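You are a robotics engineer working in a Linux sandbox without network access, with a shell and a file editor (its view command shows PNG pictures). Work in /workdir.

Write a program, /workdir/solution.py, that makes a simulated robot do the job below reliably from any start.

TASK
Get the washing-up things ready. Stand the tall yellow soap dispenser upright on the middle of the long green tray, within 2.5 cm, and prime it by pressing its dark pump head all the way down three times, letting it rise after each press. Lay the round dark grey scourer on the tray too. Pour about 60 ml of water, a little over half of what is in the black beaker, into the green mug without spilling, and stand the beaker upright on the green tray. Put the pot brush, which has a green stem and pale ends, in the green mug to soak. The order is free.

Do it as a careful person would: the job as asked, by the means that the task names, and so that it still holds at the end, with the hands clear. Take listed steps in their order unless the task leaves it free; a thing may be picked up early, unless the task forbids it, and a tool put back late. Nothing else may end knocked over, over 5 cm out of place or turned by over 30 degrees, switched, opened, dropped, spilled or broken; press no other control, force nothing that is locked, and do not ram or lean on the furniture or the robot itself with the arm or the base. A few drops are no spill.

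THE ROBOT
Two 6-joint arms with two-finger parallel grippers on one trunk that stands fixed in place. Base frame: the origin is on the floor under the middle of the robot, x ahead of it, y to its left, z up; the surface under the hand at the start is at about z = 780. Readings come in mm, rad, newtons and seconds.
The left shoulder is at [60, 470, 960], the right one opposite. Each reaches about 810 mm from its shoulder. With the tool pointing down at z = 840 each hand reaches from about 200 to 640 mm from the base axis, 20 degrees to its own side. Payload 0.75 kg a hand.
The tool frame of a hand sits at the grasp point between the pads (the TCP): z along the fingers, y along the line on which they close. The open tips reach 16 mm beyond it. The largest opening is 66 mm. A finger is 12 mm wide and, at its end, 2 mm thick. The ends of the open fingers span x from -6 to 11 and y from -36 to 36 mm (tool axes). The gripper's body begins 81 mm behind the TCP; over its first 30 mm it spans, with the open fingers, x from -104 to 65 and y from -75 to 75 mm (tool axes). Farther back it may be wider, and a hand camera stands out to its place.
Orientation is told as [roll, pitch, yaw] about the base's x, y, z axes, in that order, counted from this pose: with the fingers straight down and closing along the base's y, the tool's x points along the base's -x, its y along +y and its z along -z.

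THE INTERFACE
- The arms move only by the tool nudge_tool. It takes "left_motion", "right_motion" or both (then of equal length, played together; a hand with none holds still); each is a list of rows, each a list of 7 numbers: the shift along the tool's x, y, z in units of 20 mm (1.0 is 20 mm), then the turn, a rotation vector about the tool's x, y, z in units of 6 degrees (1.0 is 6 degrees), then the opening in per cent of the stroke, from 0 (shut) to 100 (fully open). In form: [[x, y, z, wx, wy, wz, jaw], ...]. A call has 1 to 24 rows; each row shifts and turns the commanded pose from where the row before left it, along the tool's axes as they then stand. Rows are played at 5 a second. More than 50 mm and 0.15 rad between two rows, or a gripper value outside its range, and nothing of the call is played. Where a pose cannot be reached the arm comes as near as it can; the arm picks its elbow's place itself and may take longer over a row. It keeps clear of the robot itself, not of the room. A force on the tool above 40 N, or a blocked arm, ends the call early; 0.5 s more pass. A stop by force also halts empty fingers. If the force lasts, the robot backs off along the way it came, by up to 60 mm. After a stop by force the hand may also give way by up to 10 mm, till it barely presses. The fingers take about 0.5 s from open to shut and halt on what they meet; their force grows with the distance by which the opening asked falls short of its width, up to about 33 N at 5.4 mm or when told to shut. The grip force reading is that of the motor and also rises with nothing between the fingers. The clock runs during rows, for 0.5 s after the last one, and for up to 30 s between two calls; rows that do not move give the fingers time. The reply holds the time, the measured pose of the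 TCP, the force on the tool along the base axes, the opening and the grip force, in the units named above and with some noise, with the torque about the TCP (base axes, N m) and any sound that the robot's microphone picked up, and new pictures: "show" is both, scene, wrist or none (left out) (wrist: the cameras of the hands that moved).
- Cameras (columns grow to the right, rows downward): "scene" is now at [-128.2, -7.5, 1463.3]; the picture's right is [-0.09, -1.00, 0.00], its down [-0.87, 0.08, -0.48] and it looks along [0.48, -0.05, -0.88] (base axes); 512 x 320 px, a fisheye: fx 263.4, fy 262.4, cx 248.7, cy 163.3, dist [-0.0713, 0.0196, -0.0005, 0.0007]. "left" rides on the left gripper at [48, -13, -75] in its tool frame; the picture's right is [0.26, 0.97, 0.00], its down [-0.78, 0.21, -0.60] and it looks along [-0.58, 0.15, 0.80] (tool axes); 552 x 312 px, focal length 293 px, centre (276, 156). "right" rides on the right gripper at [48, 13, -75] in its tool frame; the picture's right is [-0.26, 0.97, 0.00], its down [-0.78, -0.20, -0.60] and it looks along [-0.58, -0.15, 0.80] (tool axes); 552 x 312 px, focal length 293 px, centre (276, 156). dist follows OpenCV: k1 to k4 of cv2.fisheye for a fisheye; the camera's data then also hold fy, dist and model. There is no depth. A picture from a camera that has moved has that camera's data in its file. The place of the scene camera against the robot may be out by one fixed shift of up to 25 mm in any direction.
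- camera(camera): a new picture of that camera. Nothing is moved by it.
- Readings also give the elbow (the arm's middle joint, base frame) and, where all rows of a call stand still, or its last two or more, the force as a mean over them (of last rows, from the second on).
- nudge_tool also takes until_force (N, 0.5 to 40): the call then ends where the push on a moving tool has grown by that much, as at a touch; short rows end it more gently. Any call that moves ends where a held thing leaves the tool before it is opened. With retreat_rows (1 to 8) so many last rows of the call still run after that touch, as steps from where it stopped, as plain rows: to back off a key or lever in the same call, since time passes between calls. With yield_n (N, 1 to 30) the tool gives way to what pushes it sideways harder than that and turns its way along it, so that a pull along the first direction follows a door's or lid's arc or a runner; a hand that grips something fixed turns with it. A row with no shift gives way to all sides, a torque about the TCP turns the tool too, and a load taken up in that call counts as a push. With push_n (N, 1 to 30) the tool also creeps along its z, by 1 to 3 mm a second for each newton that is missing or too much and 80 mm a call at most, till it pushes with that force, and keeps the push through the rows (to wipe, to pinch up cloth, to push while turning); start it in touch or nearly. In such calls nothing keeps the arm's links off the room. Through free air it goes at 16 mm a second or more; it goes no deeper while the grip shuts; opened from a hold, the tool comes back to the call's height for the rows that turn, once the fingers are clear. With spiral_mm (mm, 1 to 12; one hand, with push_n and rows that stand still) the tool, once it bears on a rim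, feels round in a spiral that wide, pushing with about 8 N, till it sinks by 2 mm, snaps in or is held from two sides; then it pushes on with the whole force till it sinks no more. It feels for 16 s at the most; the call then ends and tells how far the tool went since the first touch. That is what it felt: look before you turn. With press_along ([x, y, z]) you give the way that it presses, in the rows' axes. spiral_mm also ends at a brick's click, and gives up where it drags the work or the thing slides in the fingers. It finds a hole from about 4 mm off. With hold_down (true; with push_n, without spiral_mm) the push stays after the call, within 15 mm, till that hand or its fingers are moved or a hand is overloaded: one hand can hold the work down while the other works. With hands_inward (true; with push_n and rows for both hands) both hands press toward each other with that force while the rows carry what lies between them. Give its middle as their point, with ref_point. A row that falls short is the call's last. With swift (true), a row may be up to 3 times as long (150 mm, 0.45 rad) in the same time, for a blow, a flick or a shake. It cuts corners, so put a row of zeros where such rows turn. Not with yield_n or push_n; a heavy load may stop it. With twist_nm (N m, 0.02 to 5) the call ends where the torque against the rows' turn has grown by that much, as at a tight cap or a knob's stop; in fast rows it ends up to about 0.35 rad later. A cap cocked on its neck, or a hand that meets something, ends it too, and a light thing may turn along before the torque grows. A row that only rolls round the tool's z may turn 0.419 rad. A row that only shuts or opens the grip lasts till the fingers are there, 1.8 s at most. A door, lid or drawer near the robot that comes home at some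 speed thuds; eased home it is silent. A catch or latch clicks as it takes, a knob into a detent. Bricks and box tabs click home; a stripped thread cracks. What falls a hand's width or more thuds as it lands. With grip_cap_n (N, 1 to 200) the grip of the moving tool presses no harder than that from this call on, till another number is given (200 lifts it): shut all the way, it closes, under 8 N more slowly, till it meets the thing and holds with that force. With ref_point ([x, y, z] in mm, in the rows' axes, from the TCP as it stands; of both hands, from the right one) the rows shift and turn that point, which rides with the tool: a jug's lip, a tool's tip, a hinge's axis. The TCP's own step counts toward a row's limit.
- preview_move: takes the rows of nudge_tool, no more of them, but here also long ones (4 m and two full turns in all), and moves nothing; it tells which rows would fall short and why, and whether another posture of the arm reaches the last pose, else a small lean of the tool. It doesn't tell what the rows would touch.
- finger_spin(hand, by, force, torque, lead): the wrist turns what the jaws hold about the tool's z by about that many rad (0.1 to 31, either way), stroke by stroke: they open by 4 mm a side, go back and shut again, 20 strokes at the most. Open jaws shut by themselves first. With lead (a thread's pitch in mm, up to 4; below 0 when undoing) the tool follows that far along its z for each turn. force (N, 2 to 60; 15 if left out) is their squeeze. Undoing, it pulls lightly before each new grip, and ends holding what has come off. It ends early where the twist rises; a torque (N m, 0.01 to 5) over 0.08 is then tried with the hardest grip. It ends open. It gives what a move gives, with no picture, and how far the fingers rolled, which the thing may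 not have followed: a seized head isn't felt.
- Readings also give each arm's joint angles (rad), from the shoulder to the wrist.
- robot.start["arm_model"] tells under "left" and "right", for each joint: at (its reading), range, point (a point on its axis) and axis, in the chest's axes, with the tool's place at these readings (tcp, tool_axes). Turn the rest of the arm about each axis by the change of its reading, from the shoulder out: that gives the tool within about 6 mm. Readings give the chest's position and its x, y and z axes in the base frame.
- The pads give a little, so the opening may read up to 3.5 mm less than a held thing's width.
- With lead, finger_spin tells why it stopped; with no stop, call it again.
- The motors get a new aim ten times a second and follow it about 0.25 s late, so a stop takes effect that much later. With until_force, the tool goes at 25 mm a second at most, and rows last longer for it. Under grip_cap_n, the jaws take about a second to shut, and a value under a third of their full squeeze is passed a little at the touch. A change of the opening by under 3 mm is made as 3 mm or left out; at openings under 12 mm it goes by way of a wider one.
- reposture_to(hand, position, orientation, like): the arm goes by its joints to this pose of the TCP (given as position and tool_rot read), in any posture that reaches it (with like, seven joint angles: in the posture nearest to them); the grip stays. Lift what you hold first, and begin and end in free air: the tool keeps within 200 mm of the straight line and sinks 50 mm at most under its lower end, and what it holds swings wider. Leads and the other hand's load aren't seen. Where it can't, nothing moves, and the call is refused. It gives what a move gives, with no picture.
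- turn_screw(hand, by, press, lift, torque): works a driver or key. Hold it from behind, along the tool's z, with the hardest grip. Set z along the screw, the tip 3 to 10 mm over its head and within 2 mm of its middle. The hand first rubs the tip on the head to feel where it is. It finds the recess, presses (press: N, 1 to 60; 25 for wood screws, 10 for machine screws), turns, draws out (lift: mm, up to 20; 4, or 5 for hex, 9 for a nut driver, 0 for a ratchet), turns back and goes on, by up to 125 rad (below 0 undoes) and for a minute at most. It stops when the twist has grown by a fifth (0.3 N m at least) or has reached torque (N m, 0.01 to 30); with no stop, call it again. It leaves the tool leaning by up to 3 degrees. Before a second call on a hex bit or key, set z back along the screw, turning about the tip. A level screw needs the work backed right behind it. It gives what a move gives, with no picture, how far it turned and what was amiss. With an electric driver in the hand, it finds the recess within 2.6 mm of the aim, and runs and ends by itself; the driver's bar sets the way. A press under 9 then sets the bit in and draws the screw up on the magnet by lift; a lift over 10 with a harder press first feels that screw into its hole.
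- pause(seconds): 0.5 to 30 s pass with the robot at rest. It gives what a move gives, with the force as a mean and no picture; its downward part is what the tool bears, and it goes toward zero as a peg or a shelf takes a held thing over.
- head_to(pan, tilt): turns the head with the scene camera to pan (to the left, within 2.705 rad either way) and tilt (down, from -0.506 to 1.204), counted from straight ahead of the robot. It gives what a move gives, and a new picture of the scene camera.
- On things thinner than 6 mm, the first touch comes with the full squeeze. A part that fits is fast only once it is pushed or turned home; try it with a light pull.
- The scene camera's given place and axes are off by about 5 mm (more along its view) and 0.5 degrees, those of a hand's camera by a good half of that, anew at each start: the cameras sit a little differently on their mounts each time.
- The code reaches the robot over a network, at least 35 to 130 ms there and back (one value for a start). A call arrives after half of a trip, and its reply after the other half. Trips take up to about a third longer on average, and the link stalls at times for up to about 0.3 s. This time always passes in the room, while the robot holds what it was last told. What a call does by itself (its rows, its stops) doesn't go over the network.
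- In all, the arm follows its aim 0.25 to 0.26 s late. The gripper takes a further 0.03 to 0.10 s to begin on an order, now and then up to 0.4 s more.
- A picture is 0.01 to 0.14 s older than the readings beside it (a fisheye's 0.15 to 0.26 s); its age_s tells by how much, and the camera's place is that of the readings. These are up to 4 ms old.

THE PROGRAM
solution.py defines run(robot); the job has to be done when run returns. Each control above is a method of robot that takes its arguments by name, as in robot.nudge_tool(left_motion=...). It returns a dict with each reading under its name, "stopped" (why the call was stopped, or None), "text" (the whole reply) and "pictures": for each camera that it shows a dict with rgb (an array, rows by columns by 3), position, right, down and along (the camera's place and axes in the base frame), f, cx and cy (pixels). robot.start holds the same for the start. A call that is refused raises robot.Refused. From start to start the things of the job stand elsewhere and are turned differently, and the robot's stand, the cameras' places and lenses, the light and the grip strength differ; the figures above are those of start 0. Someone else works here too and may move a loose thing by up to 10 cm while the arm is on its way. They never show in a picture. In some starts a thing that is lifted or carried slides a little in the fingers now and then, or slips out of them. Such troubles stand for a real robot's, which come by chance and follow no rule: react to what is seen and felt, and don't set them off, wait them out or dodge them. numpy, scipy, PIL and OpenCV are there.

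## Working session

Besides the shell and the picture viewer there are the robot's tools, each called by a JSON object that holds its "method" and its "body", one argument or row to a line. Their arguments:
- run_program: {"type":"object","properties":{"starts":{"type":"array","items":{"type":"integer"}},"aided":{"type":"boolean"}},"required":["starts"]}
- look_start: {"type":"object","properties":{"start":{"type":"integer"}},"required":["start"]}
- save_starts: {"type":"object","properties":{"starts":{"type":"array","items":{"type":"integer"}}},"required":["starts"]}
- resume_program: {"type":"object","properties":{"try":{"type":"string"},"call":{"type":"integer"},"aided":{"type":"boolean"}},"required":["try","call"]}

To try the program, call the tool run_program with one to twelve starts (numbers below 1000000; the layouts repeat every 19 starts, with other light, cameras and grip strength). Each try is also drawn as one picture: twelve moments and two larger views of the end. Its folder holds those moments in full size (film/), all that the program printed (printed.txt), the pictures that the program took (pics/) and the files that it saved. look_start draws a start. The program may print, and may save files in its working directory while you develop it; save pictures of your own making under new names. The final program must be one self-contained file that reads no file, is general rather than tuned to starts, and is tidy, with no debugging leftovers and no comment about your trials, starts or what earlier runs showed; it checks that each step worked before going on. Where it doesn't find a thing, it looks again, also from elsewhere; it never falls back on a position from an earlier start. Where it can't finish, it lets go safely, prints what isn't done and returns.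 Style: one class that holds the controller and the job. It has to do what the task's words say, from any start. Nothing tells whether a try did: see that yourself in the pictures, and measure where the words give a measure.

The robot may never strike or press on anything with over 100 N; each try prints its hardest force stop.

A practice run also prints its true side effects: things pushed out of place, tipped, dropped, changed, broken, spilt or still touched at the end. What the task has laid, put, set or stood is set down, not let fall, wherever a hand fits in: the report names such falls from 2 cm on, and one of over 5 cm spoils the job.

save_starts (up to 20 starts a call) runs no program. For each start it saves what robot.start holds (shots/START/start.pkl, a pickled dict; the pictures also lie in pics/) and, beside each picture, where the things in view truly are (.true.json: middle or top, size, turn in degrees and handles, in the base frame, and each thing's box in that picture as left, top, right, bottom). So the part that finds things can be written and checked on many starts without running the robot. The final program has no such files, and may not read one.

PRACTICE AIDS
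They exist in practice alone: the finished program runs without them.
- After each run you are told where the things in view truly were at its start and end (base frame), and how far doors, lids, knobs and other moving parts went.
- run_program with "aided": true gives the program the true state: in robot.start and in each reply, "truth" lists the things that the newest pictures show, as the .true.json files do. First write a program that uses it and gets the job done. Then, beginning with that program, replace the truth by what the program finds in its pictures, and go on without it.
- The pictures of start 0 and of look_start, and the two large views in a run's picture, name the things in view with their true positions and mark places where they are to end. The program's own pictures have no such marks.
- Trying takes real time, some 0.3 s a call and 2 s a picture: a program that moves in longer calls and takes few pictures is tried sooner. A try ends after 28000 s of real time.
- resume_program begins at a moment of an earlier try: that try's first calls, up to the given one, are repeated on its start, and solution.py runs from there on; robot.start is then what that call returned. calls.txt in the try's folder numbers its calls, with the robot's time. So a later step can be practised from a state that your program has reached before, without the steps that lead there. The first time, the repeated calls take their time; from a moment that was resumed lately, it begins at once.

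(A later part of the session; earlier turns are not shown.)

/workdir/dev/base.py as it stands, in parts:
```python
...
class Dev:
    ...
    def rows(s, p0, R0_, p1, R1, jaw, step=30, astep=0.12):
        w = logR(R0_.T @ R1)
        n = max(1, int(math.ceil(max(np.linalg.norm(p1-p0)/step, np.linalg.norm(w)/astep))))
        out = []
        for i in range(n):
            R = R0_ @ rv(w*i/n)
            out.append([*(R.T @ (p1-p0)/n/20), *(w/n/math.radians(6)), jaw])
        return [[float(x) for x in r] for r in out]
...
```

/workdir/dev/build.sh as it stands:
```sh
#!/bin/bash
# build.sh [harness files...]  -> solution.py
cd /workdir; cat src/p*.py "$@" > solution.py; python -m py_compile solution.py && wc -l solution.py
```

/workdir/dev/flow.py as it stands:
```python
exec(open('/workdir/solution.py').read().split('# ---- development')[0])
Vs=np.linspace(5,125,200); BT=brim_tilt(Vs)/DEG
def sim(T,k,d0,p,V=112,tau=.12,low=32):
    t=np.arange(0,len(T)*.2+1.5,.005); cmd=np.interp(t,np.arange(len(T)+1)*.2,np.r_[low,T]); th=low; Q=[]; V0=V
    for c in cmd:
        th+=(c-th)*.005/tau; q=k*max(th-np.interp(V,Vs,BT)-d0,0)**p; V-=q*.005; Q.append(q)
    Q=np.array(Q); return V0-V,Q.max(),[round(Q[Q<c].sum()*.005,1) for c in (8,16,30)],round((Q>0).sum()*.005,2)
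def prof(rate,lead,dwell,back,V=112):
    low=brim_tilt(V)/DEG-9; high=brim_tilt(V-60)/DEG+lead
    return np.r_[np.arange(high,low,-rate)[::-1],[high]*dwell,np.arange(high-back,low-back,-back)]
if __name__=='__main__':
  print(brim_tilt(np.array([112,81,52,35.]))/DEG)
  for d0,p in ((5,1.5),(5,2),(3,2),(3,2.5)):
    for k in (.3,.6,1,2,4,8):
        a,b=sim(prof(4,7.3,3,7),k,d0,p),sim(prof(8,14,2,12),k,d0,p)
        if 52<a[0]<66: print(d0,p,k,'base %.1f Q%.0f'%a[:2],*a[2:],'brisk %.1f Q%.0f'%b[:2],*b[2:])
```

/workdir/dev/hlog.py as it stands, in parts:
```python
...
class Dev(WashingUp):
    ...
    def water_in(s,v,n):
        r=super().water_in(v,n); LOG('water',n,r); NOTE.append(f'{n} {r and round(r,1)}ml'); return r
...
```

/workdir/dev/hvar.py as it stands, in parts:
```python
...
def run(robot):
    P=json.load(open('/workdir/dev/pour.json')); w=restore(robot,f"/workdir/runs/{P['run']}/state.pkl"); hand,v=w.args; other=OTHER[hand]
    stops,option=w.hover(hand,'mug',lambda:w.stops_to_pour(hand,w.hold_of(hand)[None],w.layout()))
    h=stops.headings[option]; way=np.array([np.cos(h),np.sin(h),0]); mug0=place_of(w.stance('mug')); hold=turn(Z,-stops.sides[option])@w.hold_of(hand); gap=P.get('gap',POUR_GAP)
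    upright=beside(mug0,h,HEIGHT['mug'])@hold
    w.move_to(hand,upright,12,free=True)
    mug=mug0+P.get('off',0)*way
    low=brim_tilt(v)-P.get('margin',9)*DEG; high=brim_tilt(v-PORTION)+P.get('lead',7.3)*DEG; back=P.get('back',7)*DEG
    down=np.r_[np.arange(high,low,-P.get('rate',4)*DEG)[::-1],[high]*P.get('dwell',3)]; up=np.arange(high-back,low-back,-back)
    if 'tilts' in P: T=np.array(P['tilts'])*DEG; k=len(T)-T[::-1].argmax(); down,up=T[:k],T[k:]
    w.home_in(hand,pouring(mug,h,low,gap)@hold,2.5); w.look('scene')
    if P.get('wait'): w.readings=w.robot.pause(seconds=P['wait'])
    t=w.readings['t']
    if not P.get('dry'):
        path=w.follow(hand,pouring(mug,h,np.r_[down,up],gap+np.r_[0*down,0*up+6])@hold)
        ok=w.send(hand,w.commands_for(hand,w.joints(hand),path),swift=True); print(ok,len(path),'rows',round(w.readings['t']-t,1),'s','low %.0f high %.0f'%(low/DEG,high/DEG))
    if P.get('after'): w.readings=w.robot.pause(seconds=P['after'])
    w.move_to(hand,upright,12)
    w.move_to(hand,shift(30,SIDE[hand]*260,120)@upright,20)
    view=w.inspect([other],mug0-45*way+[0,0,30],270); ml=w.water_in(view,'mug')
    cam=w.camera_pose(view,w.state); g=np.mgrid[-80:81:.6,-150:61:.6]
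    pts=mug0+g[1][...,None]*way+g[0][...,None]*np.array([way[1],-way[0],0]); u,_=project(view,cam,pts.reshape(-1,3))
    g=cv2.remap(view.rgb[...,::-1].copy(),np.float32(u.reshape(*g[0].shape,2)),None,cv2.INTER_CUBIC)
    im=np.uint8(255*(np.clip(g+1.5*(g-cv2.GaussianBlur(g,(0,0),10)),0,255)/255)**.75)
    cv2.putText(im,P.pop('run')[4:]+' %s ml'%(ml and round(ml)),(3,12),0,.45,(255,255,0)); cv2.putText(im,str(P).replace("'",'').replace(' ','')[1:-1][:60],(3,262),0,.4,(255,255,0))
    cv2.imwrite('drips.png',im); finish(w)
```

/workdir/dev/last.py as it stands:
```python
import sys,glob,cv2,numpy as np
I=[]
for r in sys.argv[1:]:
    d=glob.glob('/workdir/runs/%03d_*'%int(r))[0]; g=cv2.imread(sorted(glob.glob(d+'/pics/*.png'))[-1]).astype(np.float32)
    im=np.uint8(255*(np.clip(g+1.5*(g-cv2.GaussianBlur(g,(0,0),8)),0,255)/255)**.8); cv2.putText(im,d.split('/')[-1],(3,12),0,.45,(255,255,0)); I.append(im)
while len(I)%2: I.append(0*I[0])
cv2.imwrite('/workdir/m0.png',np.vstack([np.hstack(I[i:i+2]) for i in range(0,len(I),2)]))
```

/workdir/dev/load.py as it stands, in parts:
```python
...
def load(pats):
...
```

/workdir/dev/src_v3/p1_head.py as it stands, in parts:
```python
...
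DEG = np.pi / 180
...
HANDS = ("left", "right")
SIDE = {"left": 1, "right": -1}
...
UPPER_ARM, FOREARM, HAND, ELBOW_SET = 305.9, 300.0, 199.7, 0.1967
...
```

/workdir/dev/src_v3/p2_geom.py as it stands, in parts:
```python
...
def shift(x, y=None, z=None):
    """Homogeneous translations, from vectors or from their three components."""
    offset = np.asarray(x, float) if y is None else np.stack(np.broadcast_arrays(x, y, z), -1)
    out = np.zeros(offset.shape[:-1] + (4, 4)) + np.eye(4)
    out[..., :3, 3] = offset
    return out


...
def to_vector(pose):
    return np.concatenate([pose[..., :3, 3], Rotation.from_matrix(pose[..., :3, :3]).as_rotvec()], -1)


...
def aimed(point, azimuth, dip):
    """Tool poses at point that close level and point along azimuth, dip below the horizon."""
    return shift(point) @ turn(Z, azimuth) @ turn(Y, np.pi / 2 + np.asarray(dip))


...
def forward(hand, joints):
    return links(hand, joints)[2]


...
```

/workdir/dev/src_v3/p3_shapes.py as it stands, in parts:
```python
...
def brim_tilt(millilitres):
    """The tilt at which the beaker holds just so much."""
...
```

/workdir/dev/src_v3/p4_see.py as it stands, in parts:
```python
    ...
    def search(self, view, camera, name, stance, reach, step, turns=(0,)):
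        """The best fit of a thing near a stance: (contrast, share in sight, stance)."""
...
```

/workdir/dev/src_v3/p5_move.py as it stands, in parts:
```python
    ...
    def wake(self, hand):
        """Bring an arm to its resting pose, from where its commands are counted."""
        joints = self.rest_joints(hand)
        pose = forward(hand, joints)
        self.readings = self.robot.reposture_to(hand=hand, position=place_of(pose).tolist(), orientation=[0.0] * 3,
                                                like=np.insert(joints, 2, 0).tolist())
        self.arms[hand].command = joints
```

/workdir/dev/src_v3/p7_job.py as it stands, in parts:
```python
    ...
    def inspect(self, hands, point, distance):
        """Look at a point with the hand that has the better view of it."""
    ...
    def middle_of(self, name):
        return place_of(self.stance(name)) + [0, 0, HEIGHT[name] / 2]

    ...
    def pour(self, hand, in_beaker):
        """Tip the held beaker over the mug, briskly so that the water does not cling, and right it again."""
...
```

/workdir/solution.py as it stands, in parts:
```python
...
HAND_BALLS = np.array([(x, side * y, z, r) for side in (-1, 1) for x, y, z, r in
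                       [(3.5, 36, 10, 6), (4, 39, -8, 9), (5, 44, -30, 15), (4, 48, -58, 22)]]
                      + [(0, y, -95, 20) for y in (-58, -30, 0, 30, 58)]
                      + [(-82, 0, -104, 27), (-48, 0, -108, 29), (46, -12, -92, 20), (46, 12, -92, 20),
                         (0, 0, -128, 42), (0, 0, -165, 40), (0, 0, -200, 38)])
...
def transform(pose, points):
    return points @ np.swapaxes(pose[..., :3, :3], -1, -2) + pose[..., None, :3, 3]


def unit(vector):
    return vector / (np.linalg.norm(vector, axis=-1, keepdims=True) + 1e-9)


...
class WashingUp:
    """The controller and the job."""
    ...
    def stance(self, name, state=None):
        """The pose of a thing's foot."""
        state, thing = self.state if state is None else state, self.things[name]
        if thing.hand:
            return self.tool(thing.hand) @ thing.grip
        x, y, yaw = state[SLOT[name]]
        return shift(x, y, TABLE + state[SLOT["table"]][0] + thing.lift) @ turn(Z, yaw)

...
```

```bash
cd /workdir; cat > /tmp/f2.py <<'E'
__name__='x'; exec(open('/workdir/dev/flow.py').read())
from scipy.optimize import brentq
for rate,dwell,back in [(4,3,7),(4,0,7),(4,0,12),(5,0,12),(6,0,12),(6,1,12),(8,0,12),(8,1,12),(6,0,18),(10,0,15)]:
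    f=lambda L,m=(4,5,1.5),**k:sim(prof(rate,L,dwell,back),*m,**k)
    L=brentq(lambda L:f(L)[0]-60,0,25); r=f(L)
    print(rate,dwell,back,'lead %.1f Q %.0f'%(L,r[1]),[float(x) for x in r[2]],r[3],'others: %.1f %.1f tau.2 %.1f tau.05 %.1f'%(f(L,(2,5,2))[0],f(L,(1,3,2))[0],f(L,tau=.2)[0],f(L,tau=.05)[0]))
E
python /tmp/f2.py
```

```text
4 3 7 lead 7.0 Q 58 [0.5, 3.1, 11.5] 1.8 others: 59.5 61.7 tau.2 58.5 tau.05 60.8
4 0 7 lead 11.1 Q 63 [0.4, 1.7, 6.3] 1.54 others: 60.9 61.4 tau.2 57.1 tau.05 61.9
4 0 12 lead 11.7 Q 64 [0.4, 1.5, 5.8] 1.5 others: 61.2 61.3 tau.2 56.6 tau.05 62.4
5 0 12 lead 12.5 Q 78 [0.3, 1.2, 4.1] 1.27 others: 61.8 61.4 tau.2 56.0 tau.05 62.9
6 0 12 lead 13.3 Q 91 [0.3, 1.0, 3.3] 1.11 others: 62.3 61.5 tau.2 55.4 tau.05 63.3
6 1 12 lead 10.1 Q 85 [0.3, 1.0, 3.4] 1.16 others: 61.7 61.4 tau.2 55.9 tau.05 62.6
8 0 12 lead 14.6 Q 115 [0.2, 0.9, 2.5] 0.92 others: 63.1 61.7 tau.2 54.4 tau.05 64.0
8 1 12 lead 10.8 Q 104 [0.2, 0.8, 2.7] 0.96 others: 62.3 61.5 tau.2 55.0 tau.05 63.2
6 0 18 lead 13.9 Q 92 [0.3, 0.8, 3.0] 1.09 others: 62.6 61.5 tau.2 54.9 tau.05 63.8
10 0 15 lead 16.2 Q 137 [0.2, 0.6, 2.0] 0.78 others: 64.0 61.9 tau.2 53.0 tau.05 65.0
```

```bash
cd /workdir; python - <<'E'
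s=open('dev/hvar.py').read()
s=s.replace("view=w.inspect([other],mug0-45*way+[0,0,30],270); ml=w.water_in(view,'mug')","ml=w.water_in(w.inspect([other],w.middle_of('mug'),250),'mug'); view=w.inspect([other],mug0-125*way,310)")
s=s.replace("np.mgrid[-80:81:.6,-150:61:.6]","np.mgrid[-80:81:.6,-200:11:.6]")
open('dev/hvar.py','w').write(s)
E
dev/build.sh dev/hlog.py dev/hvar.py; echo '{"run":"024_start1","rate":6,"lead":10,"dwell":1,"back":12}' > dev/pour.json
```

```text
1694 solution.py
```

{"method": "resume_program", "body": {
  "try": "024_start1",
  "call": 66
}}

```text
start 1: the program ran to its end; ended at 134 s after 13 calls; force stops 0; side effects: cup black is still touched; picture: runs/035_start1/film.png
truly, at the start (base frame, mm): soap dispenser middle [534.0, 292.0, 887.0], turned -13.0 degrees; sponge tray middle [613.0, 61.0, 788.0], turned 80.0 degrees; soap pump middle [530.0, 275.0, 1024.0], slid to -0.0 (shut 0.0, open 14.0); steel scourer middle [538.0, -259.0, 793.0], turned 155.0 degrees; beaker middle [483.0, 196.0, 823.0], turned -26.0 degrees; tea mug middle [390.0, 22.0, 828.0], turned 136.0 degrees; pot brush middle [412.0, -193.0, 839.0], turned 36.0 degrees; floor fan vanes middle [62.0, -736.0, 990.0], turned to 0.0 degrees (shut 0.0, open 180.0)
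truly, at the end (base frame, mm): soap dispenser middle [606.0, 59.0, 891.0], turned -30.0 degrees; sponge tray middle [613.0, 61.0, 788.0], turned 80.0 degrees; soap pump middle [598.0, 44.0, 1028.0], slid to -0.0 (shut 0.0, open 14.0); steel scourer middle [538.0, -259.0, 793.0], turned 155.0 degrees; beaker middle [474.0, 362.0, 1038.0], turned -50.0 degrees; tea mug middle [390.0, 22.0, 828.0], turned 136.0 degrees; pot brush middle [412.0, -193.0, 839.0], turned 36.0 degrees; water jug middle [450.0, 510.0, 845.0], turned -90.0 degrees; steel rice bowl middle [645.0, 435.0, 808.0], turned -90.0 degrees; rice measure middle [640.0, 570.0, 815.0], turned -90.0 degrees; rice cooker cook key middle [747.0, 480.0, 842.0], slid to -0.0 (shut 0.0, open 2.0); rice cooker lid middle [889.0, 480.0, 955.0], turned to -0.0 degrees (shut 0.0, open 100.0)
truly, parts that move: soap pump slides from 0 (shut) to 14 (open) mm: -0 at the start, -0 to -0 on the way, -0 at the end; floor fan vanes turns from 0 (shut) to 180 (open) degrees: 0 at the start, 0 to 0 on the way, 0 at the end; cartridge lock lever slides from 0 (shut) to 28 (open) mm: 27.7 at the start, 27.7 to 27.7 on the way, 27.7 at the end; table stove knob turns from 0 (shut) to 150 (open) degrees: 0 at the start, 0 to 0 on the way, 0 at the end; rice cooker lid turns from 0 (shut) to 100 (open) degrees: -0 at the start, -0 to -0 on the way, -0 at the end; rice cooker cook key slides from 0 (shut) to 2 (open) mm: -0 at the start, -0 to -0 on the way, -0 at the end
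True 12 rows 3.5 s low 32 high 73
mug 59.8ml calls 13 t 133 cpu 3
```

```bash
cd /workdir; echo '{"run":"024_start11","rate":6,"lead":10,"dwell":1,"back":12}' > dev/pour.json
```

```text
(no output)
```

{"method": "resume_program", "body": {
  "try": "024_start11",
  "call": 28
}}

```text
start 11: the program ran to its end; ended at 88 s after 20 calls; force stops 0; side effects: cup black is still touched; picture: runs/036_start11/film.png
truly, at the start (base frame, mm): soap dispenser middle [573.0, 164.0, 887.0], turned -92.0 degrees; sponge tray middle [623.0, -52.0, 788.0], turned 83.0 degrees; soap pump middle [556.0, 164.0, 1024.0], slid to -0.0 (shut 0.0, open 14.0); steel scourer middle [467.0, -350.0, 793.0], turned 74.0 degrees; beaker middle [392.0, 73.0, 823.0], turned -120.0 degrees; tea mug middle [363.0, -190.0, 828.0], turned -124.0 degrees; pot brush middle [372.0, -386.0, 839.0], turned 174.0 degrees; water jug middle [400.0, 409.0, 845.0], turned -90.0 degrees
truly, at the end (base frame, mm): soap dispenser middle [573.0, 164.0, 887.0], turned -92.0 degrees; sponge tray middle [623.0, -52.0, 788.0], turned 83.0 degrees; soap pump middle [556.0, 164.0, 1024.0], slid to -0.0 (shut 0.0, open 14.0); steel scourer middle [467.0, -350.0, 793.0], turned 74.0 degrees; beaker middle [302.0, -389.0, 1040.0], turned -178.0 degrees; tea mug middle [363.0, -190.0, 828.0], turned -124.0 degrees; pot brush middle [372.0, -386.0, 839.0], turned 174.0 degrees; lettuce leaf middle [640.0, -480.0, 790.0], turned -10.0 degrees; chilli pouch middle [630.0, -290.0, 790.0], turned 0.0 degrees; kelp pouch middle [630.0, -290.0, 783.0], turned 0.0 degrees; basket middle [640.0, -535.0, 800.0], turned -90.0 degrees
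truly, parts that move: soap pump slides from 0 (shut) to 14 (open) mm: -0 at the start, -0 to -0 on the way, -0 at the end; rice cooker cook key slides from 0 (shut) to 2 (open) mm: -0 at the start, -0 to -0 on the way, -0 at the end; table stove knob turns from 0 (shut) to 150 (open) degrees: 0 at the start, 0 to 0 on the way, 0 at the end; cartridge lock lever slides from 0 (shut) to 28 (open) mm: 27.7 at the start, 27.7 to 27.7 on the way, 27.7 at the end
True 12 rows 3.5 s low 33 high 73
mug Noneml calls 20 t 88 cpu 3
```

```bash
cd /workdir; echo '{"run":"024_start14","rate":6,"lead":10,"dwell":1,"back":12}' > dev/pour.json
```

```text
(no output)
```

{"method": "resume_program", "body": {
  "try": "024_start14",
  "call": 67
}}

```text
start 14: the program ran to its end; ended at 157 s after 17 calls; force stops 0; side effects: cup black is still touched; picture: runs/037_start14/film.png
truly, at the start (base frame, mm): soap dispenser middle [445.0, 168.0, 887.0], turned 162.0 degrees; sponge tray middle [594.0, -17.0, 788.0], turned -69.0 degrees; soap pump middle [450.0, 184.0, 1024.0], slid to -0.0 (shut 0.0, open 14.0); steel scourer middle [477.0, -363.0, 793.0], turned 121.0 degrees; beaker middle [377.0, 61.0, 823.0], turned -41.0 degrees; tea mug middle [406.0, -93.0, 828.0], turned -71.0 degrees; pot brush middle [295.0, -188.0, 839.0], turned 66.0 degrees; water jug middle [400.0, 410.0, 845.0], turned -90.0 degrees
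truly, at the end (base frame, mm): soap dispenser middle [445.0, 168.0, 887.0], turned 162.0 degrees; sponge tray middle [594.0, -17.0, 788.0], turned -69.0 degrees; soap pump middle [450.0, 184.0, 1024.0], slid to -0.0 (shut 0.0, open 14.0); beaker middle [338.0, -303.0, 1039.0], turned -75.0 degrees; tea mug middle [406.0, -93.0, 828.0], turned -71.0 degrees; pot brush middle [295.0, -188.0, 839.0], turned 66.0 degrees; chilli pouch middle [630.0, -290.0, 790.0], turned 0.0 degrees; kelp pouch middle [630.0, -290.0, 783.0], turned 0.0 degrees; water jug middle [400.0, 410.0, 845.0], turned -90.0 degrees
truly, parts that move: soap pump slides from 0 (shut) to 14 (open) mm: -0 at the start, -0 to -0 on the way, -0 at the end; table stove knob turns from 0 (shut) to 150 (open) degrees: 0 at the start, 0 to 0 on the way, 0 at the end; cartridge lock lever slides from 0 (shut) to 28 (open) mm: 27.7 at the start, 27.7 to 27.7 on the way, 27.7 at the end; cartridge cover turns from 0 (shut) to 115 (open) degrees: -0 at the start, -0 to -0 on the way, -0 at the end; rice cooker cook key slides from 0 (shut) to 2 (open) mm: -0 at the start, -0 to -0 on the way, -0 at the end
True 12 rows 3.9 s low 32 high 73
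mug 57.1ml calls 17 t 156 cpu 3
```

```bash
cd /workdir; python dev/last.py 35 36 37
```

```text
(no output)
```

View /workdir/m0.png

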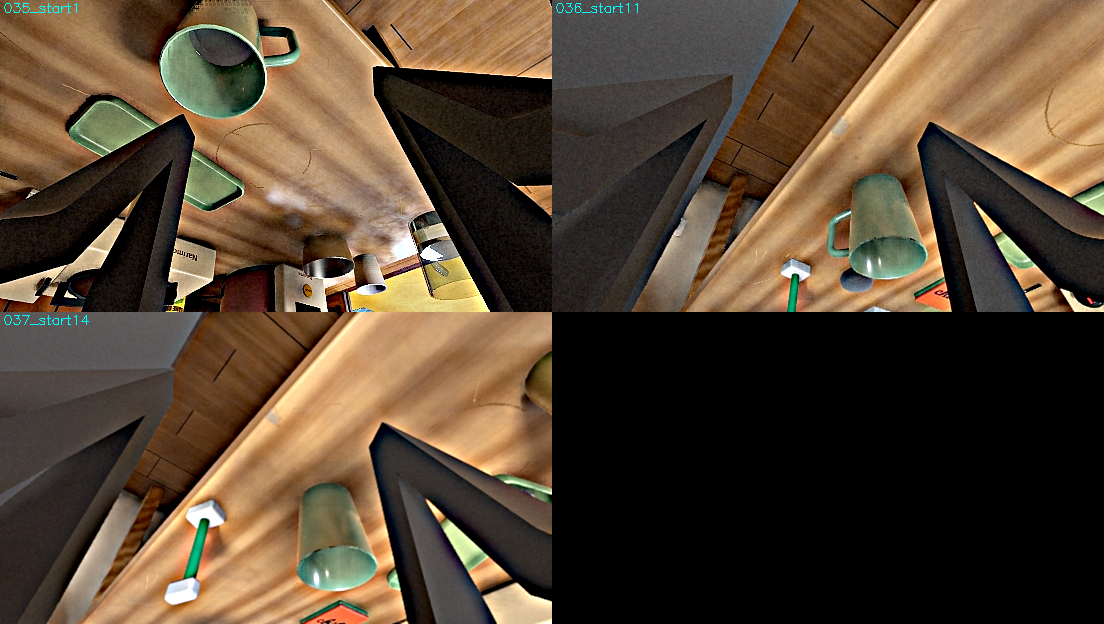

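```bash
cd /workdir
cat > /tmp/f2.py <<'E'
__name__='x'; exec(open('/workdir/dev/flow.py').read())
from scipy.optimize import brentq
for rate,dwell,back in [(6,1,12),(8,1,15),(9,1,15),(10,1,20),(12,1,20)]:
    f=lambda L,m=(4,5,1.5),**k:sim(prof(rate,L,dwell,back),*m,**k)
    L=brentq(lambda L:f(L)[0]-60,0,25); r=f(L)
    print(rate,dwell,back,'lead %.1f Q %.0f'%(L,r[1]),[float(x) for x in r[2]],r[3],prof(rate,L,dwell,back).round())
E
python /tmp/f2.py; echo '{"run":"024_start11","rate":9,"lead":11.5,"dwell":1,"back":15}' > dev/pour.json; tail -8 runs/036_start11/log.txt | cut -c1-160
```

```text
6 1 12 lead 10.1 Q 85 [0.3, 1.0, 3.4] 1.16 [37. 43. 49. 55. 61. 67. 73. 73. 61. 49. 37. 25.]
8 1 15 lead 11.0 Q 105 [0.2, 0.7, 2.5] 0.94 [34. 42. 50. 58. 66. 74. 74. 59. 44. 29.]
9 1 15 lead 11.3 Q 114 [0.2, 0.7, 2.2] 0.88 [38. 47. 56. 65. 74. 74. 59. 44. 29.]
10 1 20 lead 11.9 Q 123 [0.2, 0.5, 1.9] 0.81 [35. 45. 55. 65. 75. 75. 55. 35. 15.]
12 1 20 lead 12.4 Q 137 [0.2, 0.5, 1.7] 0.73 [39. 51. 63. 75. 75. 55. 35. 15.]
 15  glide r 24 at [ 314. -391. 1039.] miss [-1.4 -1.8  1.6] q [ 53. -30. 136. -56.  72.  96.] w 51.2
 17  glide l 1 at [307. -83. 944.] miss [0.7 1.9 0.9] q [67. 42. 49. -1. 70.  1.] w 66.0
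 18   grip beaker 0.00/0.0
 18 look left mug 0.86/1.0 bru 0.91/1.0 sco 0.93/0.5 
 18 water mug None
 19  glide l 1 at [204. -27. 973.] miss [ 0.8 -0.   0.4] q [74. 32. 59. -0. 86.  2.] w 66.0
 20   grip beaker 0.00/0.0
 20 look left mug 0.84/0.6 bru 0.99/0.6 sco 0.94/0.6 
```

{"method": "resume_program", "body": {
  "try": "024_start11",
  "call": 28
}}

```text
start 11: the program ran to its end; ended at 89 s after 20 calls; force stops 0; side effects: cup black is still touched; picture: runs/038_start11/film.png
truly, at the start (base frame, mm): soap dispenser middle [573.0, 164.0, 887.0], turned -92.0 degrees; sponge tray middle [623.0, -52.0, 788.0], turned 83.0 degrees; soap pump middle [556.0, 164.0, 1024.0], slid to -0.0 (shut 0.0, open 14.0); steel scourer middle [467.0, -350.0, 793.0], turned 74.0 degrees; beaker middle [392.0, 73.0, 823.0], turned -120.0 degrees; tea mug middle [363.0, -190.0, 828.0], turned -124.0 degrees; pot brush middle [372.0, -386.0, 839.0], turned 174.0 degrees; water jug middle [400.0, 409.0, 845.0], turned -90.0 degrees
truly, at the end (base frame, mm): soap dispenser middle [573.0, 164.0, 887.0], turned -92.0 degrees; sponge tray middle [623.0, -52.0, 788.0], turned 83.0 degrees; soap pump middle [556.0, 164.0, 1024.0], slid to -0.0 (shut 0.0, open 14.0); steel scourer middle [467.0, -350.0, 793.0], turned 74.0 degrees; beaker middle [311.0, -395.0, 1037.0], turned 177.0 degrees; tea mug middle [363.0, -190.0, 828.0], turned -124.0 degrees; pot brush middle [372.0, -386.0, 839.0], turned 174.0 degrees; lettuce leaf middle [640.0, -480.0, 790.0], turned -10.0 degrees; chilli pouch middle [630.0, -290.0, 790.0], turned 0.0 degrees; kelp pouch middle [630.0, -290.0, 783.0], turned 0.0 degrees; basket middle [640.0, -535.0, 800.0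], turned -90.0 degrees
truly, parts that move: soap pump slides from 0 (shut) to 14 (open) mm: -0 at the start, -0 to -0 on the way, -0 at the end; cartridge lock lever slides from 0 (shut) to 28 (open) mm: 27.7 at the start, 27.7 to 27.7 on the way, 27.7 at the end; table stove knob turns from 0 (shut) to 150 (open) degrees: 0 at the start, 0 to 0 on the way, 0 at the end; rice cooker cook key slides from 0 (shut) to 2 (open) mm: -0 at the start, -0 to -0 on the way, -0 at the end
True 9 rows 2.9 s low 33 high 75
mug Noneml calls 20 t 88 cpu 3
```

```bash
cd /workdir; echo '{"run":"024_start14","rate":9,"lead":11.5,"dwell":1,"back":15}' > dev/pour.json
```

```text
(no output)
```

{"method": "resume_program", "body": {
  "try": "024_start14",
  "call": 67
}}

```text
start 14: the program ran to its end; ended at 156 s after 17 calls; force stops 0; side effects: cup black is still touched; picture: runs/039_start14/film.png
truly, at the start (base frame, mm): soap dispenser middle [445.0, 168.0, 887.0], turned 162.0 degrees; sponge tray middle [594.0, -17.0, 788.0], turned -69.0 degrees; soap pump middle [450.0, 184.0, 1024.0], slid to -0.0 (shut 0.0, open 14.0); steel scourer middle [477.0, -363.0, 793.0], turned 121.0 degrees; beaker middle [377.0, 61.0, 823.0], turned -41.0 degrees; tea mug middle [406.0, -93.0, 828.0], turned -71.0 degrees; pot brush middle [295.0, -188.0, 839.0], turned 66.0 degrees; water jug middle [400.0, 410.0, 845.0], turned -90.0 degrees
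truly, at the end (base frame, mm): soap dispenser middle [445.0, 168.0, 887.0], turned 162.0 degrees; sponge tray middle [594.0, -17.0, 788.0], turned -69.0 degrees; soap pump middle [450.0, 184.0, 1024.0], slid to -0.0 (shut 0.0, open 14.0); beaker middle [338.0, -302.0, 1040.0], turned -75.0 degrees; tea mug middle [406.0, -93.0, 828.0], turned -71.0 degrees; pot brush middle [295.0, -188.0, 839.0], turned 66.0 degrees; chilli pouch middle [630.0, -290.0, 790.0], turned 0.0 degrees; kelp pouch middle [630.0, -290.0, 783.0], turned 0.0 degrees; water jug middle [400.0, 410.0, 845.0], turned -90.0 degrees
truly, parts that move: soap pump slides from 0 (shut) to 14 (open) mm: -0 at the start, -0 to -0 on the way, -0 at the end; table stove knob turns from 0 (shut) to 150 (open) degrees: 0 at the start, 0 to 0 on the way, 0 at the end; cartridge lock lever slides from 0 (shut) to 28 (open) mm: 27.7 at the start, 27.7 to 27.7 on the way, 27.7 at the end
True 9 rows 3.0 s low 32 high 74
mug 57.6ml calls 17 t 156 cpu 3
```

```bash
cd /workdir; python dev/last.py 36 38 37 39
```

```text
(no output)
```

View /workdir/m0.png

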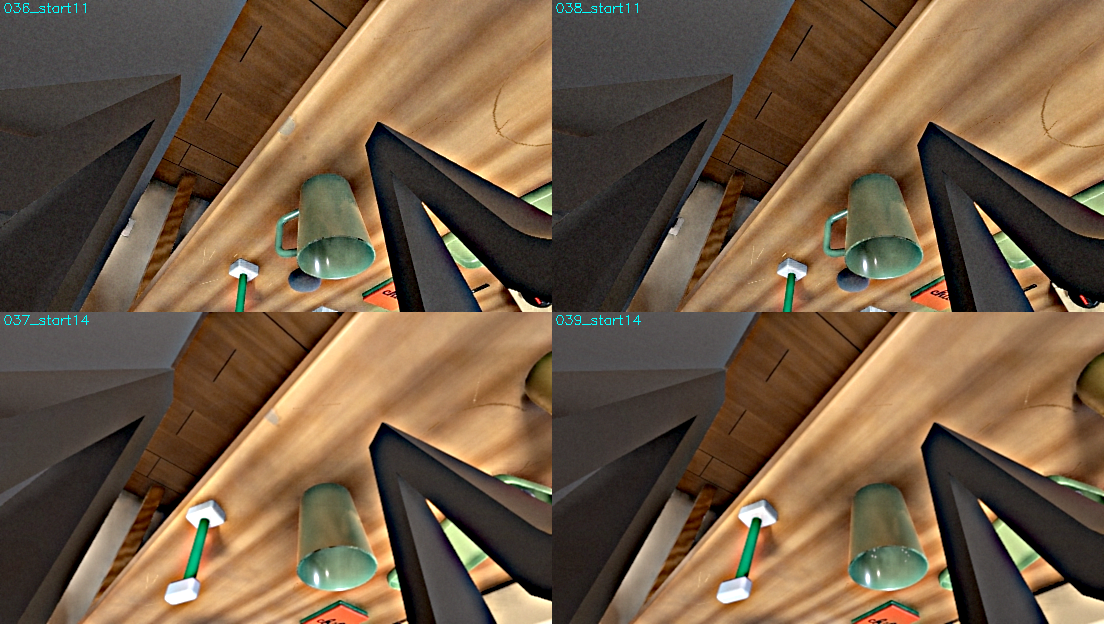

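```bash
cd /workdir; grep glide runs/036_start11/log.txt | grep " r " | cut -c1-140; echo; grep glide runs/038_start11/log.txt | grep " r " | cut -c1-140; python - <<'E'
import pickle,glob,re
for d in sorted(glob.glob('/workdir/runs/02[134]_*')):
    L=open(d+'/log.txt').read().split('\n'); on=False; W=[]
    for l in L:
        if 'PICK_UP beaker' in l: on=True; W.append('| dip'+l.split()[-1])
        if 'LET_GO' in l: on=False
        m=re.search(r'glide.* w ([\d.]+)',l)
        if on and m and float(m.group(1))<65 and (not W or W[-1]!=m.group(1)): W.append(m.group(1))
    print(d.split('/')[-1],*W)
E
```

```text
  3  glide r 3 at [ 285. -129.  855.] miss [-1.8 -0.5 -2.6] q [ 79.  31. 102. -53.  74. 132.] w 54.6
  8  glide r 6 at [ 285. -131.  918.] miss [-0.7 -1.2  0.2] q [ 78.  23. 101. -52.  80. 125.] w 53.8
 10  glide r 10 at [ 331. -153.  929.] miss [0.4 0.6 1.1] q [ 59.  14.  99. -23.  67.  93.] w 53.0
 13  glide r 8 at [ 285. -131.  917.] miss [-1.2 -1.5 -0.6] q [ 78.  23. 101. -52.  80. 125.] w 53.0
 15  glide r 24 at [ 314. -391. 1039.] miss [-1.4 -1.8  1.6] q [ 53. -30. 136. -56.  72.  96.] w 51.2

  3  glide r 3 at [ 285. -129.  855.] miss [-1.9 -0.6 -2.1] q [ 79.  31. 103. -53.  74. 132.] w 54.6
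  8  glide r 6 at [ 286. -131.  917.] miss [-0.3 -1.  -0.7] q [ 78.  23. 101. -52.  80. 125.] w 54.6
 10  glide r 10 at [ 331. -154.  929.] miss [ 0.1 -0.3  0.9] q [ 59.  14.  99. -23.  67.  93.] w 54.6
 13  glide r 9 at [ 285. -130.  917.] miss [-1.3  0.1 -0.4] q [ 78.  23. 101. -52.  80. 125.] w 54.5
 15  glide r 25 at [ 314. -392. 1040.] miss [-2.  -2.1  2.2] q [ 53. -30. 136. -56.  72.  96.] w 54.5
021_start11 | dip26 54.3 54.2 53.6 52.3 | dip26 12.2 | dip26 54.0 54.1 53.8
021_start5 | dip40 53.4 52.2
021_start6 | dip40 54.2
021_start7 | dip33 54.2 53.9
023_start10 | dip26 54.3 53.7
023_start12 | dip33 53.7 53.5
023_start13 | dip26 54.0 53.8
023_start14 | dip47 54.5 54.3
023_start15 | dip33 54.1
023_start16 | dip40 53.6
023_start17 | dip26 53.6
023_start9 | dip33 53.8 53.5
024_start0 | dip26 53.9 53.6
024_start1 | dip26 55.4 55.2
024_start10 | dip26 54.3 54.0 53.7
024_start11 | dip40 54.6 53.8 53.0 51.2
024_start12 | dip40 54.1 53.9
024_start14 | dip47 54.5
024_start18 | dip40 54.8 54.5
024_start2 | dip40 54.6 54.3
024_start7 | dip33 53.9
```

```bash
cd /workdir; python - <<'E'
import pickle,glob,re,numpy as np
exec(open('/workdir/solution.py').read().split('# ---- development')[0])
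np.set_printoptions(precision=1,suppress=True,linewidth=200)
class R: pass
for d in sorted(glob.glob('/workdir/runs/02[134]_*')):
    calls,pics=pickle.load(open(d+'/log.pkl','rb')); rb=R(); rb.start=pics[0][3]; w=WashingUp(rb); out=[]; off=None
    for n,cam,rep,rd,st,P,th in pics:
        w.readings=rd; w.state=st
        for k,t in th.items():
            if k in w.things: vars(w.things[k]).update(t)
        T={t['name']:t for t in rep.get('truth',[])}; h=w.things['beaker'].hand
        if 'beaker' not in T: continue
        e=np.array(T['beaker']['centre'])-transform(w.stance('beaker'),np.array([[0,0,43.]]))[0]
        if not h: off=e; continue
        tool=w.tool(h); fw=unit(tool[:3,2]*[1,1,0]); e=e-off
        if w.stance('beaker')[2,2]>.98: out.append('w%.1f f%+.0f u%+.0f t%d'%(rd[h+'_width'],e@fw,e[2],T['beaker'].get('tilt',0)))
    print(d.split('/')[-1],' | '.join(out))
E
```

```text
021_start11 w54.3 f-0 u-0 t0 | w54.3 f+0 u+1 t0 | w52.3 f-7 u+4 t2 | w54.0 f+1 u-0 t1 | w54.1 f-1 u+0 t1
021_start5 w53.4 f+0 u-1 t1 | w53.4 f+1 u+0 t1 | w52.2 f-2 u+3 t2
021_start6 w54.2 f-0 u-1 t1 | w54.2 f-1 u+0 t1 | w54.2 f+1 u+3 t1
021_start7 w54.2 f-0 u-1 t1 | w54.2 f+0 u-1 t0 | w53.9 f-0 u+1 t0 | w53.9 f+0 u-0 t0
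023_start10 w54.3 f+0 u-0 t0 | w54.3 f+0 u+0 t1 | w53.7 f-2 u+1 t2
023_start12 w53.7 f+0 u+0 t1 | w53.7 f+2 u-0 t1 | w53.5 f-1 u+1 t1
023_start13 w54.0 f+1 u-1 t0 | w54.0 f-0 u-0 t1 | w53.8 f+1 u+0 t1
023_start14 w54.5 f+1 u-0 t0 | w54.5 f-0 u+0 t0 | w54.5 f-0 u+0 t1 | w54.3 f-0 u-0 t0
023_start15 w54.1 f+1 u-1 t1 | w54.1 f+1 u+1 t1 | w54.1 f+1 u-0 t0
023_start16 w53.6 f+1 u-0 t0 | w53.6 f+1 u-1 t0 | w53.6 f+1 u+1 t0
023_start17 w53.6 f+0 u-1 t0 | w53.6 f+1 u+0 t1 | w53.6 f+0 u+0 t0
023_start9 w53.8 f+1 u+0 t0 | w53.8 f-1 u+0 t1 | w53.5 f-2 u+1 t0
024_start0 w53.9 f+0 u-1 t1 | w53.9 f+1 u-0 t1 | w53.6 f-1 u+1 t1
024_start1 w55.4 f+2 u-1 t1 | w55.4 f+3 u-1 t0 | w55.2 f+4 u-0 t1
024_start10 w54.3 f+0 u-0 t0 | w54.3 f-1 u+1 t1 | w53.7 f-3 u+1 t1
024_start11 w54.6 f+1 u-0 t0 | w54.6 f+1 u-1 t1 | w54.6 f+2 u-1 t1 | w51.2 f-9 u+2 t7
024_start12 w54.1 f-0 u+0 t0 | w54.1 f+0 u+1 t0 | w53.9 f-2 u+1 t1
024_start14 w54.5 f+0 u-0 t0 | w54.5 f+0 u-0 t0 | w54.5 f+0 u-0 t0 | w54.5 f+1 u+0 t0
024_start18 w54.8 f+0 u+0 t0 | w54.8 f-0 u-0 t1 | w54.5 f+1 u+2 t1
024_start2 w54.6 f-0 u-1 t1 | w54.6 f+2 u-0 t0 | w54.3 f+0 u-0 t1
024_start7 w53.9 f+0 u-1 t1 | w53.9 f+1 u-1 t0 | w53.9 f+1 u+1 t0 | w53.9 f+1 u-1 t0
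```

```bash
cd /workdir; cat > dev/htrunk.py <<'E'

import re
def run(robot):
    w=WashingUp(robot)
    for h in HANDS: w.wake(h)
    for hand,az,dip in (('left',10,26),('left',-30,26),('left',10,5),('left',10,54),('right',-10,26)):
      for y in (250,120,0):
        out=[]
        for z in (860,890,920,950,980,1010,1060):
            P=[forward(hand,w.arms[hand].command)]; xs=np.arange(280,39,-12)
            for x in [280]+list(xs): P.append(aimed([x,y*SIDE[hand],z if len(P)>1 else 1100],az*DEG,dip*DEG)@shift(0,0,HAND))
            P=np.array(P); rows=np.column_stack([to_vector(np.linalg.inv(P[:-1])@P[1:])/np.repeat([20,6*DEG],3),np.full(len(P)-1,100)])
            try: t=robot.preview_move(**{hand+'_motion':rows.tolist()})['text']
            except Exception as e: t=str(e)
            open('prev.txt','a').write(f'{hand} {az} {dip} {y} {z}: {t}\n')
            m=re.search(r"row (\d+)[^;]*?robot's body",t); out.append(f'{z}:{xs[int(m.group(1))-2] if m else "-"}')
        print(hand,az,dip,'y',y,*out)
E
dev/build.sh dev/htrunk.py; cat > /tmp/f2.py <<'E'
__name__='x'; exec(open('/workdir/dev/flow.py').read())
from scipy.optimize import brentq
def pr(V,por,lead,rate=9,back=15):
    low=brim_tilt(V)/DEG-9; high=brim_tilt(V-por)/DEG+lead
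    return np.r_[np.arange(high,low,-rate)[::-1],[high],np.arange(high-back,low-back,-back)],low
for V,por in [(125,60),(112,60),(100,60),(85,60),(90,38),(80,28),(67,15),(75,60)]:
    def f(L): T,low=pr(V,por,L); return sim(T,4,5,1.5,V=V,low=low)[0]
    print(V,por,'lead %.1f'%brentq(lambda L:f(L)-por,0,25),'at 11.5: %.1f'%f(11.5))
E
python /tmp/f2.py
```

```text
1573 solution.py
125 60 lead 11.0 at 11.5: 61.4
112 60 lead 11.3 at 11.5: 60.6
100 60 lead 11.3 at 11.5: 60.5
85 60 lead 11.0 at 11.5: 61.3
90 38 lead 11.1 at 11.5: 39.2
80 28 lead 10.9 at 11.5: 29.9
67 15 lead 10.1 at 11.5: 18.7
75 60 lead 10.6 at 11.5: 62.2
```

{"method": "run_program", "body": {
  "starts": [1],
  "aided": true
}}

```text
start 1: the program ran to its end; ended at 14 s after 107 calls; force stops 0; side effects: none; picture: runs/040_start1/film.png
truly, at the start (base frame, mm): soap dispenser middle [534.0, 292.0, 887.0], turned -13.0 degrees; sponge tray middle [613.0, 61.0, 788.0], turned 80.0 degrees; soap pump middle [530.0, 275.0, 1024.0], slid to -0.0 (shut 0.0, open 14.0); steel scourer middle [538.0, -259.0, 793.0], turned 155.0 degrees; beaker middle [483.0, 196.0, 823.0], turned -26.0 degrees; tea mug middle [390.0, 22.0, 828.0], turned 136.0 degrees; pot brush middle [412.0, -193.0, 839.0], turned 36.0 degrees; floor fan vanes middle [62.0, -736.0, 990.0], turned to 0.0 degrees (shut 0.0, open 180.0)
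truly, at the end (base frame, mm): soap dispenser middle [534.0, 292.0, 887.0], turned -13.0 degrees; sponge tray middle [613.0, 61.0, 788.0], turned 80.0 degrees; soap pump middle [530.0, 275.0, 1024.0], slid to -0.0 (shut 0.0, open 14.0); steel scourer middle [538.0, -259.0, 793.0], turned 155.0 degrees; beaker middle [483.0, 196.0, 823.0], turned -26.0 degrees; tea mug middle [390.0, 22.0, 828.0], turned 136.0 degrees; pot brush middle [412.0, -193.0, 839.0], turned 36.0 degrees; water jug middle [450.0, 510.0, 845.0], turned -90.0 degrees; floor fan vanes middle [62.0, -736.0, 990.0], turned to 0.0 degrees (shut 0.0, open 180.0)
truly, parts that move: soap pump slides from 0 (shut) to 14 (open) mm: -0 at the start, -0 to -0 on the way, -0 at the end; floor fan vanes turns from 0 (shut) to 180 (open) degrees: 0 at the start, 0 to 0 on the way, 0 at the end
left 10 26 y 250 860:172 890:136 920:100 950:- 980:- 1010:- 1060:-
left 10 26 y 120 860:184 890:148 920:100 950:- 980:- 1010:- 1060:-
left 10 26 y 0 860:184 890:148 920:100 950:- 980:- 1010:- 1060:-
left -30 26 y 250 860:- 890:148 920:112 950:- 980:- 1010:- 1060:-
left -30 26 y 120 860:172 890:148 920:112 950:- 980:- 1010:- 1060:-
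left -30 26 y 0 860:184 890:160 920:112 950:- 980:- 1010:- 1060:-
left 10 5 y 250 860:- 890:64 920:- 950:- 980:- 1010:- 1060:-
left 10 5 y 120 860:172 890:64 920:- 950:- 980:- 1010:- 1060:-
left 10 5 y 0 860:184 890:64 920:- 950:- 980:- 1010:- 1060:-
left 10 54 y 250 860:184 890:172 920:148 950:148 980:100 1010:64 1060:-
left 10 54 y 120 860:196 890:172 920:148 950:148 980:100 1010:64 1060:-
left 10 54 y 0 860:184 890:172 920:148 950:148 980:100 1010:64 1060:-
right -10 26 y 250 860:172 890:136 920:100 950:- 980:- 1010:- 1060:-
right -10 26 y 120 860:184 890:148 920:100 950:- 980:- 1010:- 1060:-
right -10 26 y 0 860:184 890:148 920:100 950:- 980:- 1010:- 1060:-
```

```bash
cd /workdir; cat > /tmp/f3.py <<'E'
exec(open('/workdir/solution.py').read().split('\nimport re\n')[0])
D=[(26,860,184),(26,890,150),(26,920,106),(5,860,180),(5,890,64),(54,860,190),(54,890,172),(54,920,148),(54,950,148),(54,980,100),(54,1010,64)]
def gap(d,z,x,cx,cz):
    c=transform(aimed([x+6,0,z],10*DEG,d*DEG)@shift(0,0,HAND),HAND_BALLS[:,:3]); o=c[:,[0,2]]-[cx,cz]
    return (np.linalg.norm(np.maximum(o,0),axis=1)+np.minimum(o.max(1),0)-HAND_BALLS[:,3]).min()
best=min(((np.abs([gap(*d,cx,cz) for d in D]).max(),cx,cz) for cx in range(120,220,3) for cz in range(800,870,3)))
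print(best,[round(gap(*d,*best[1:])) for d in D])
E
python /tmp/f3.py; grep -n "POUR_LEAD\|POUR_GAP" src/p*.py | cut -c1-150
```

```text
(np.float64(6.684983814437366), 156, 848) [-2, 1, 3, -6, -6, 4, 4, 0, 2, -2, 7]
src/p3_shapes.py:87:POUR_GAP = 11.0
src/p3_shapes.py:88:POUR_LEAD = 7.3 * DEG  # how far a brisk pour tips beyond the tilt that would leave the rest in the beaker
src/p6_plan.py:74:                                  pouring(mug, headings, np.array([38, 55, 73]) * DEG, POUR_GAP)], 1)
src/p7_job.py:155:        high = brim_tilt(in_beaker - PORTION + self.in_mug) + POUR_LEAD
src/p7_job.py:160:            self.home_in(hand, pouring(mug, heading, low, POUR_GAP) @ hold, 2.5)
src/p7_job.py:164:            path = self.follow(hand, pouring(mug, heading, np.r_[down, up], POUR_GAP + np.r_[0 * down, 0 * up + 6]) @ hold)
```

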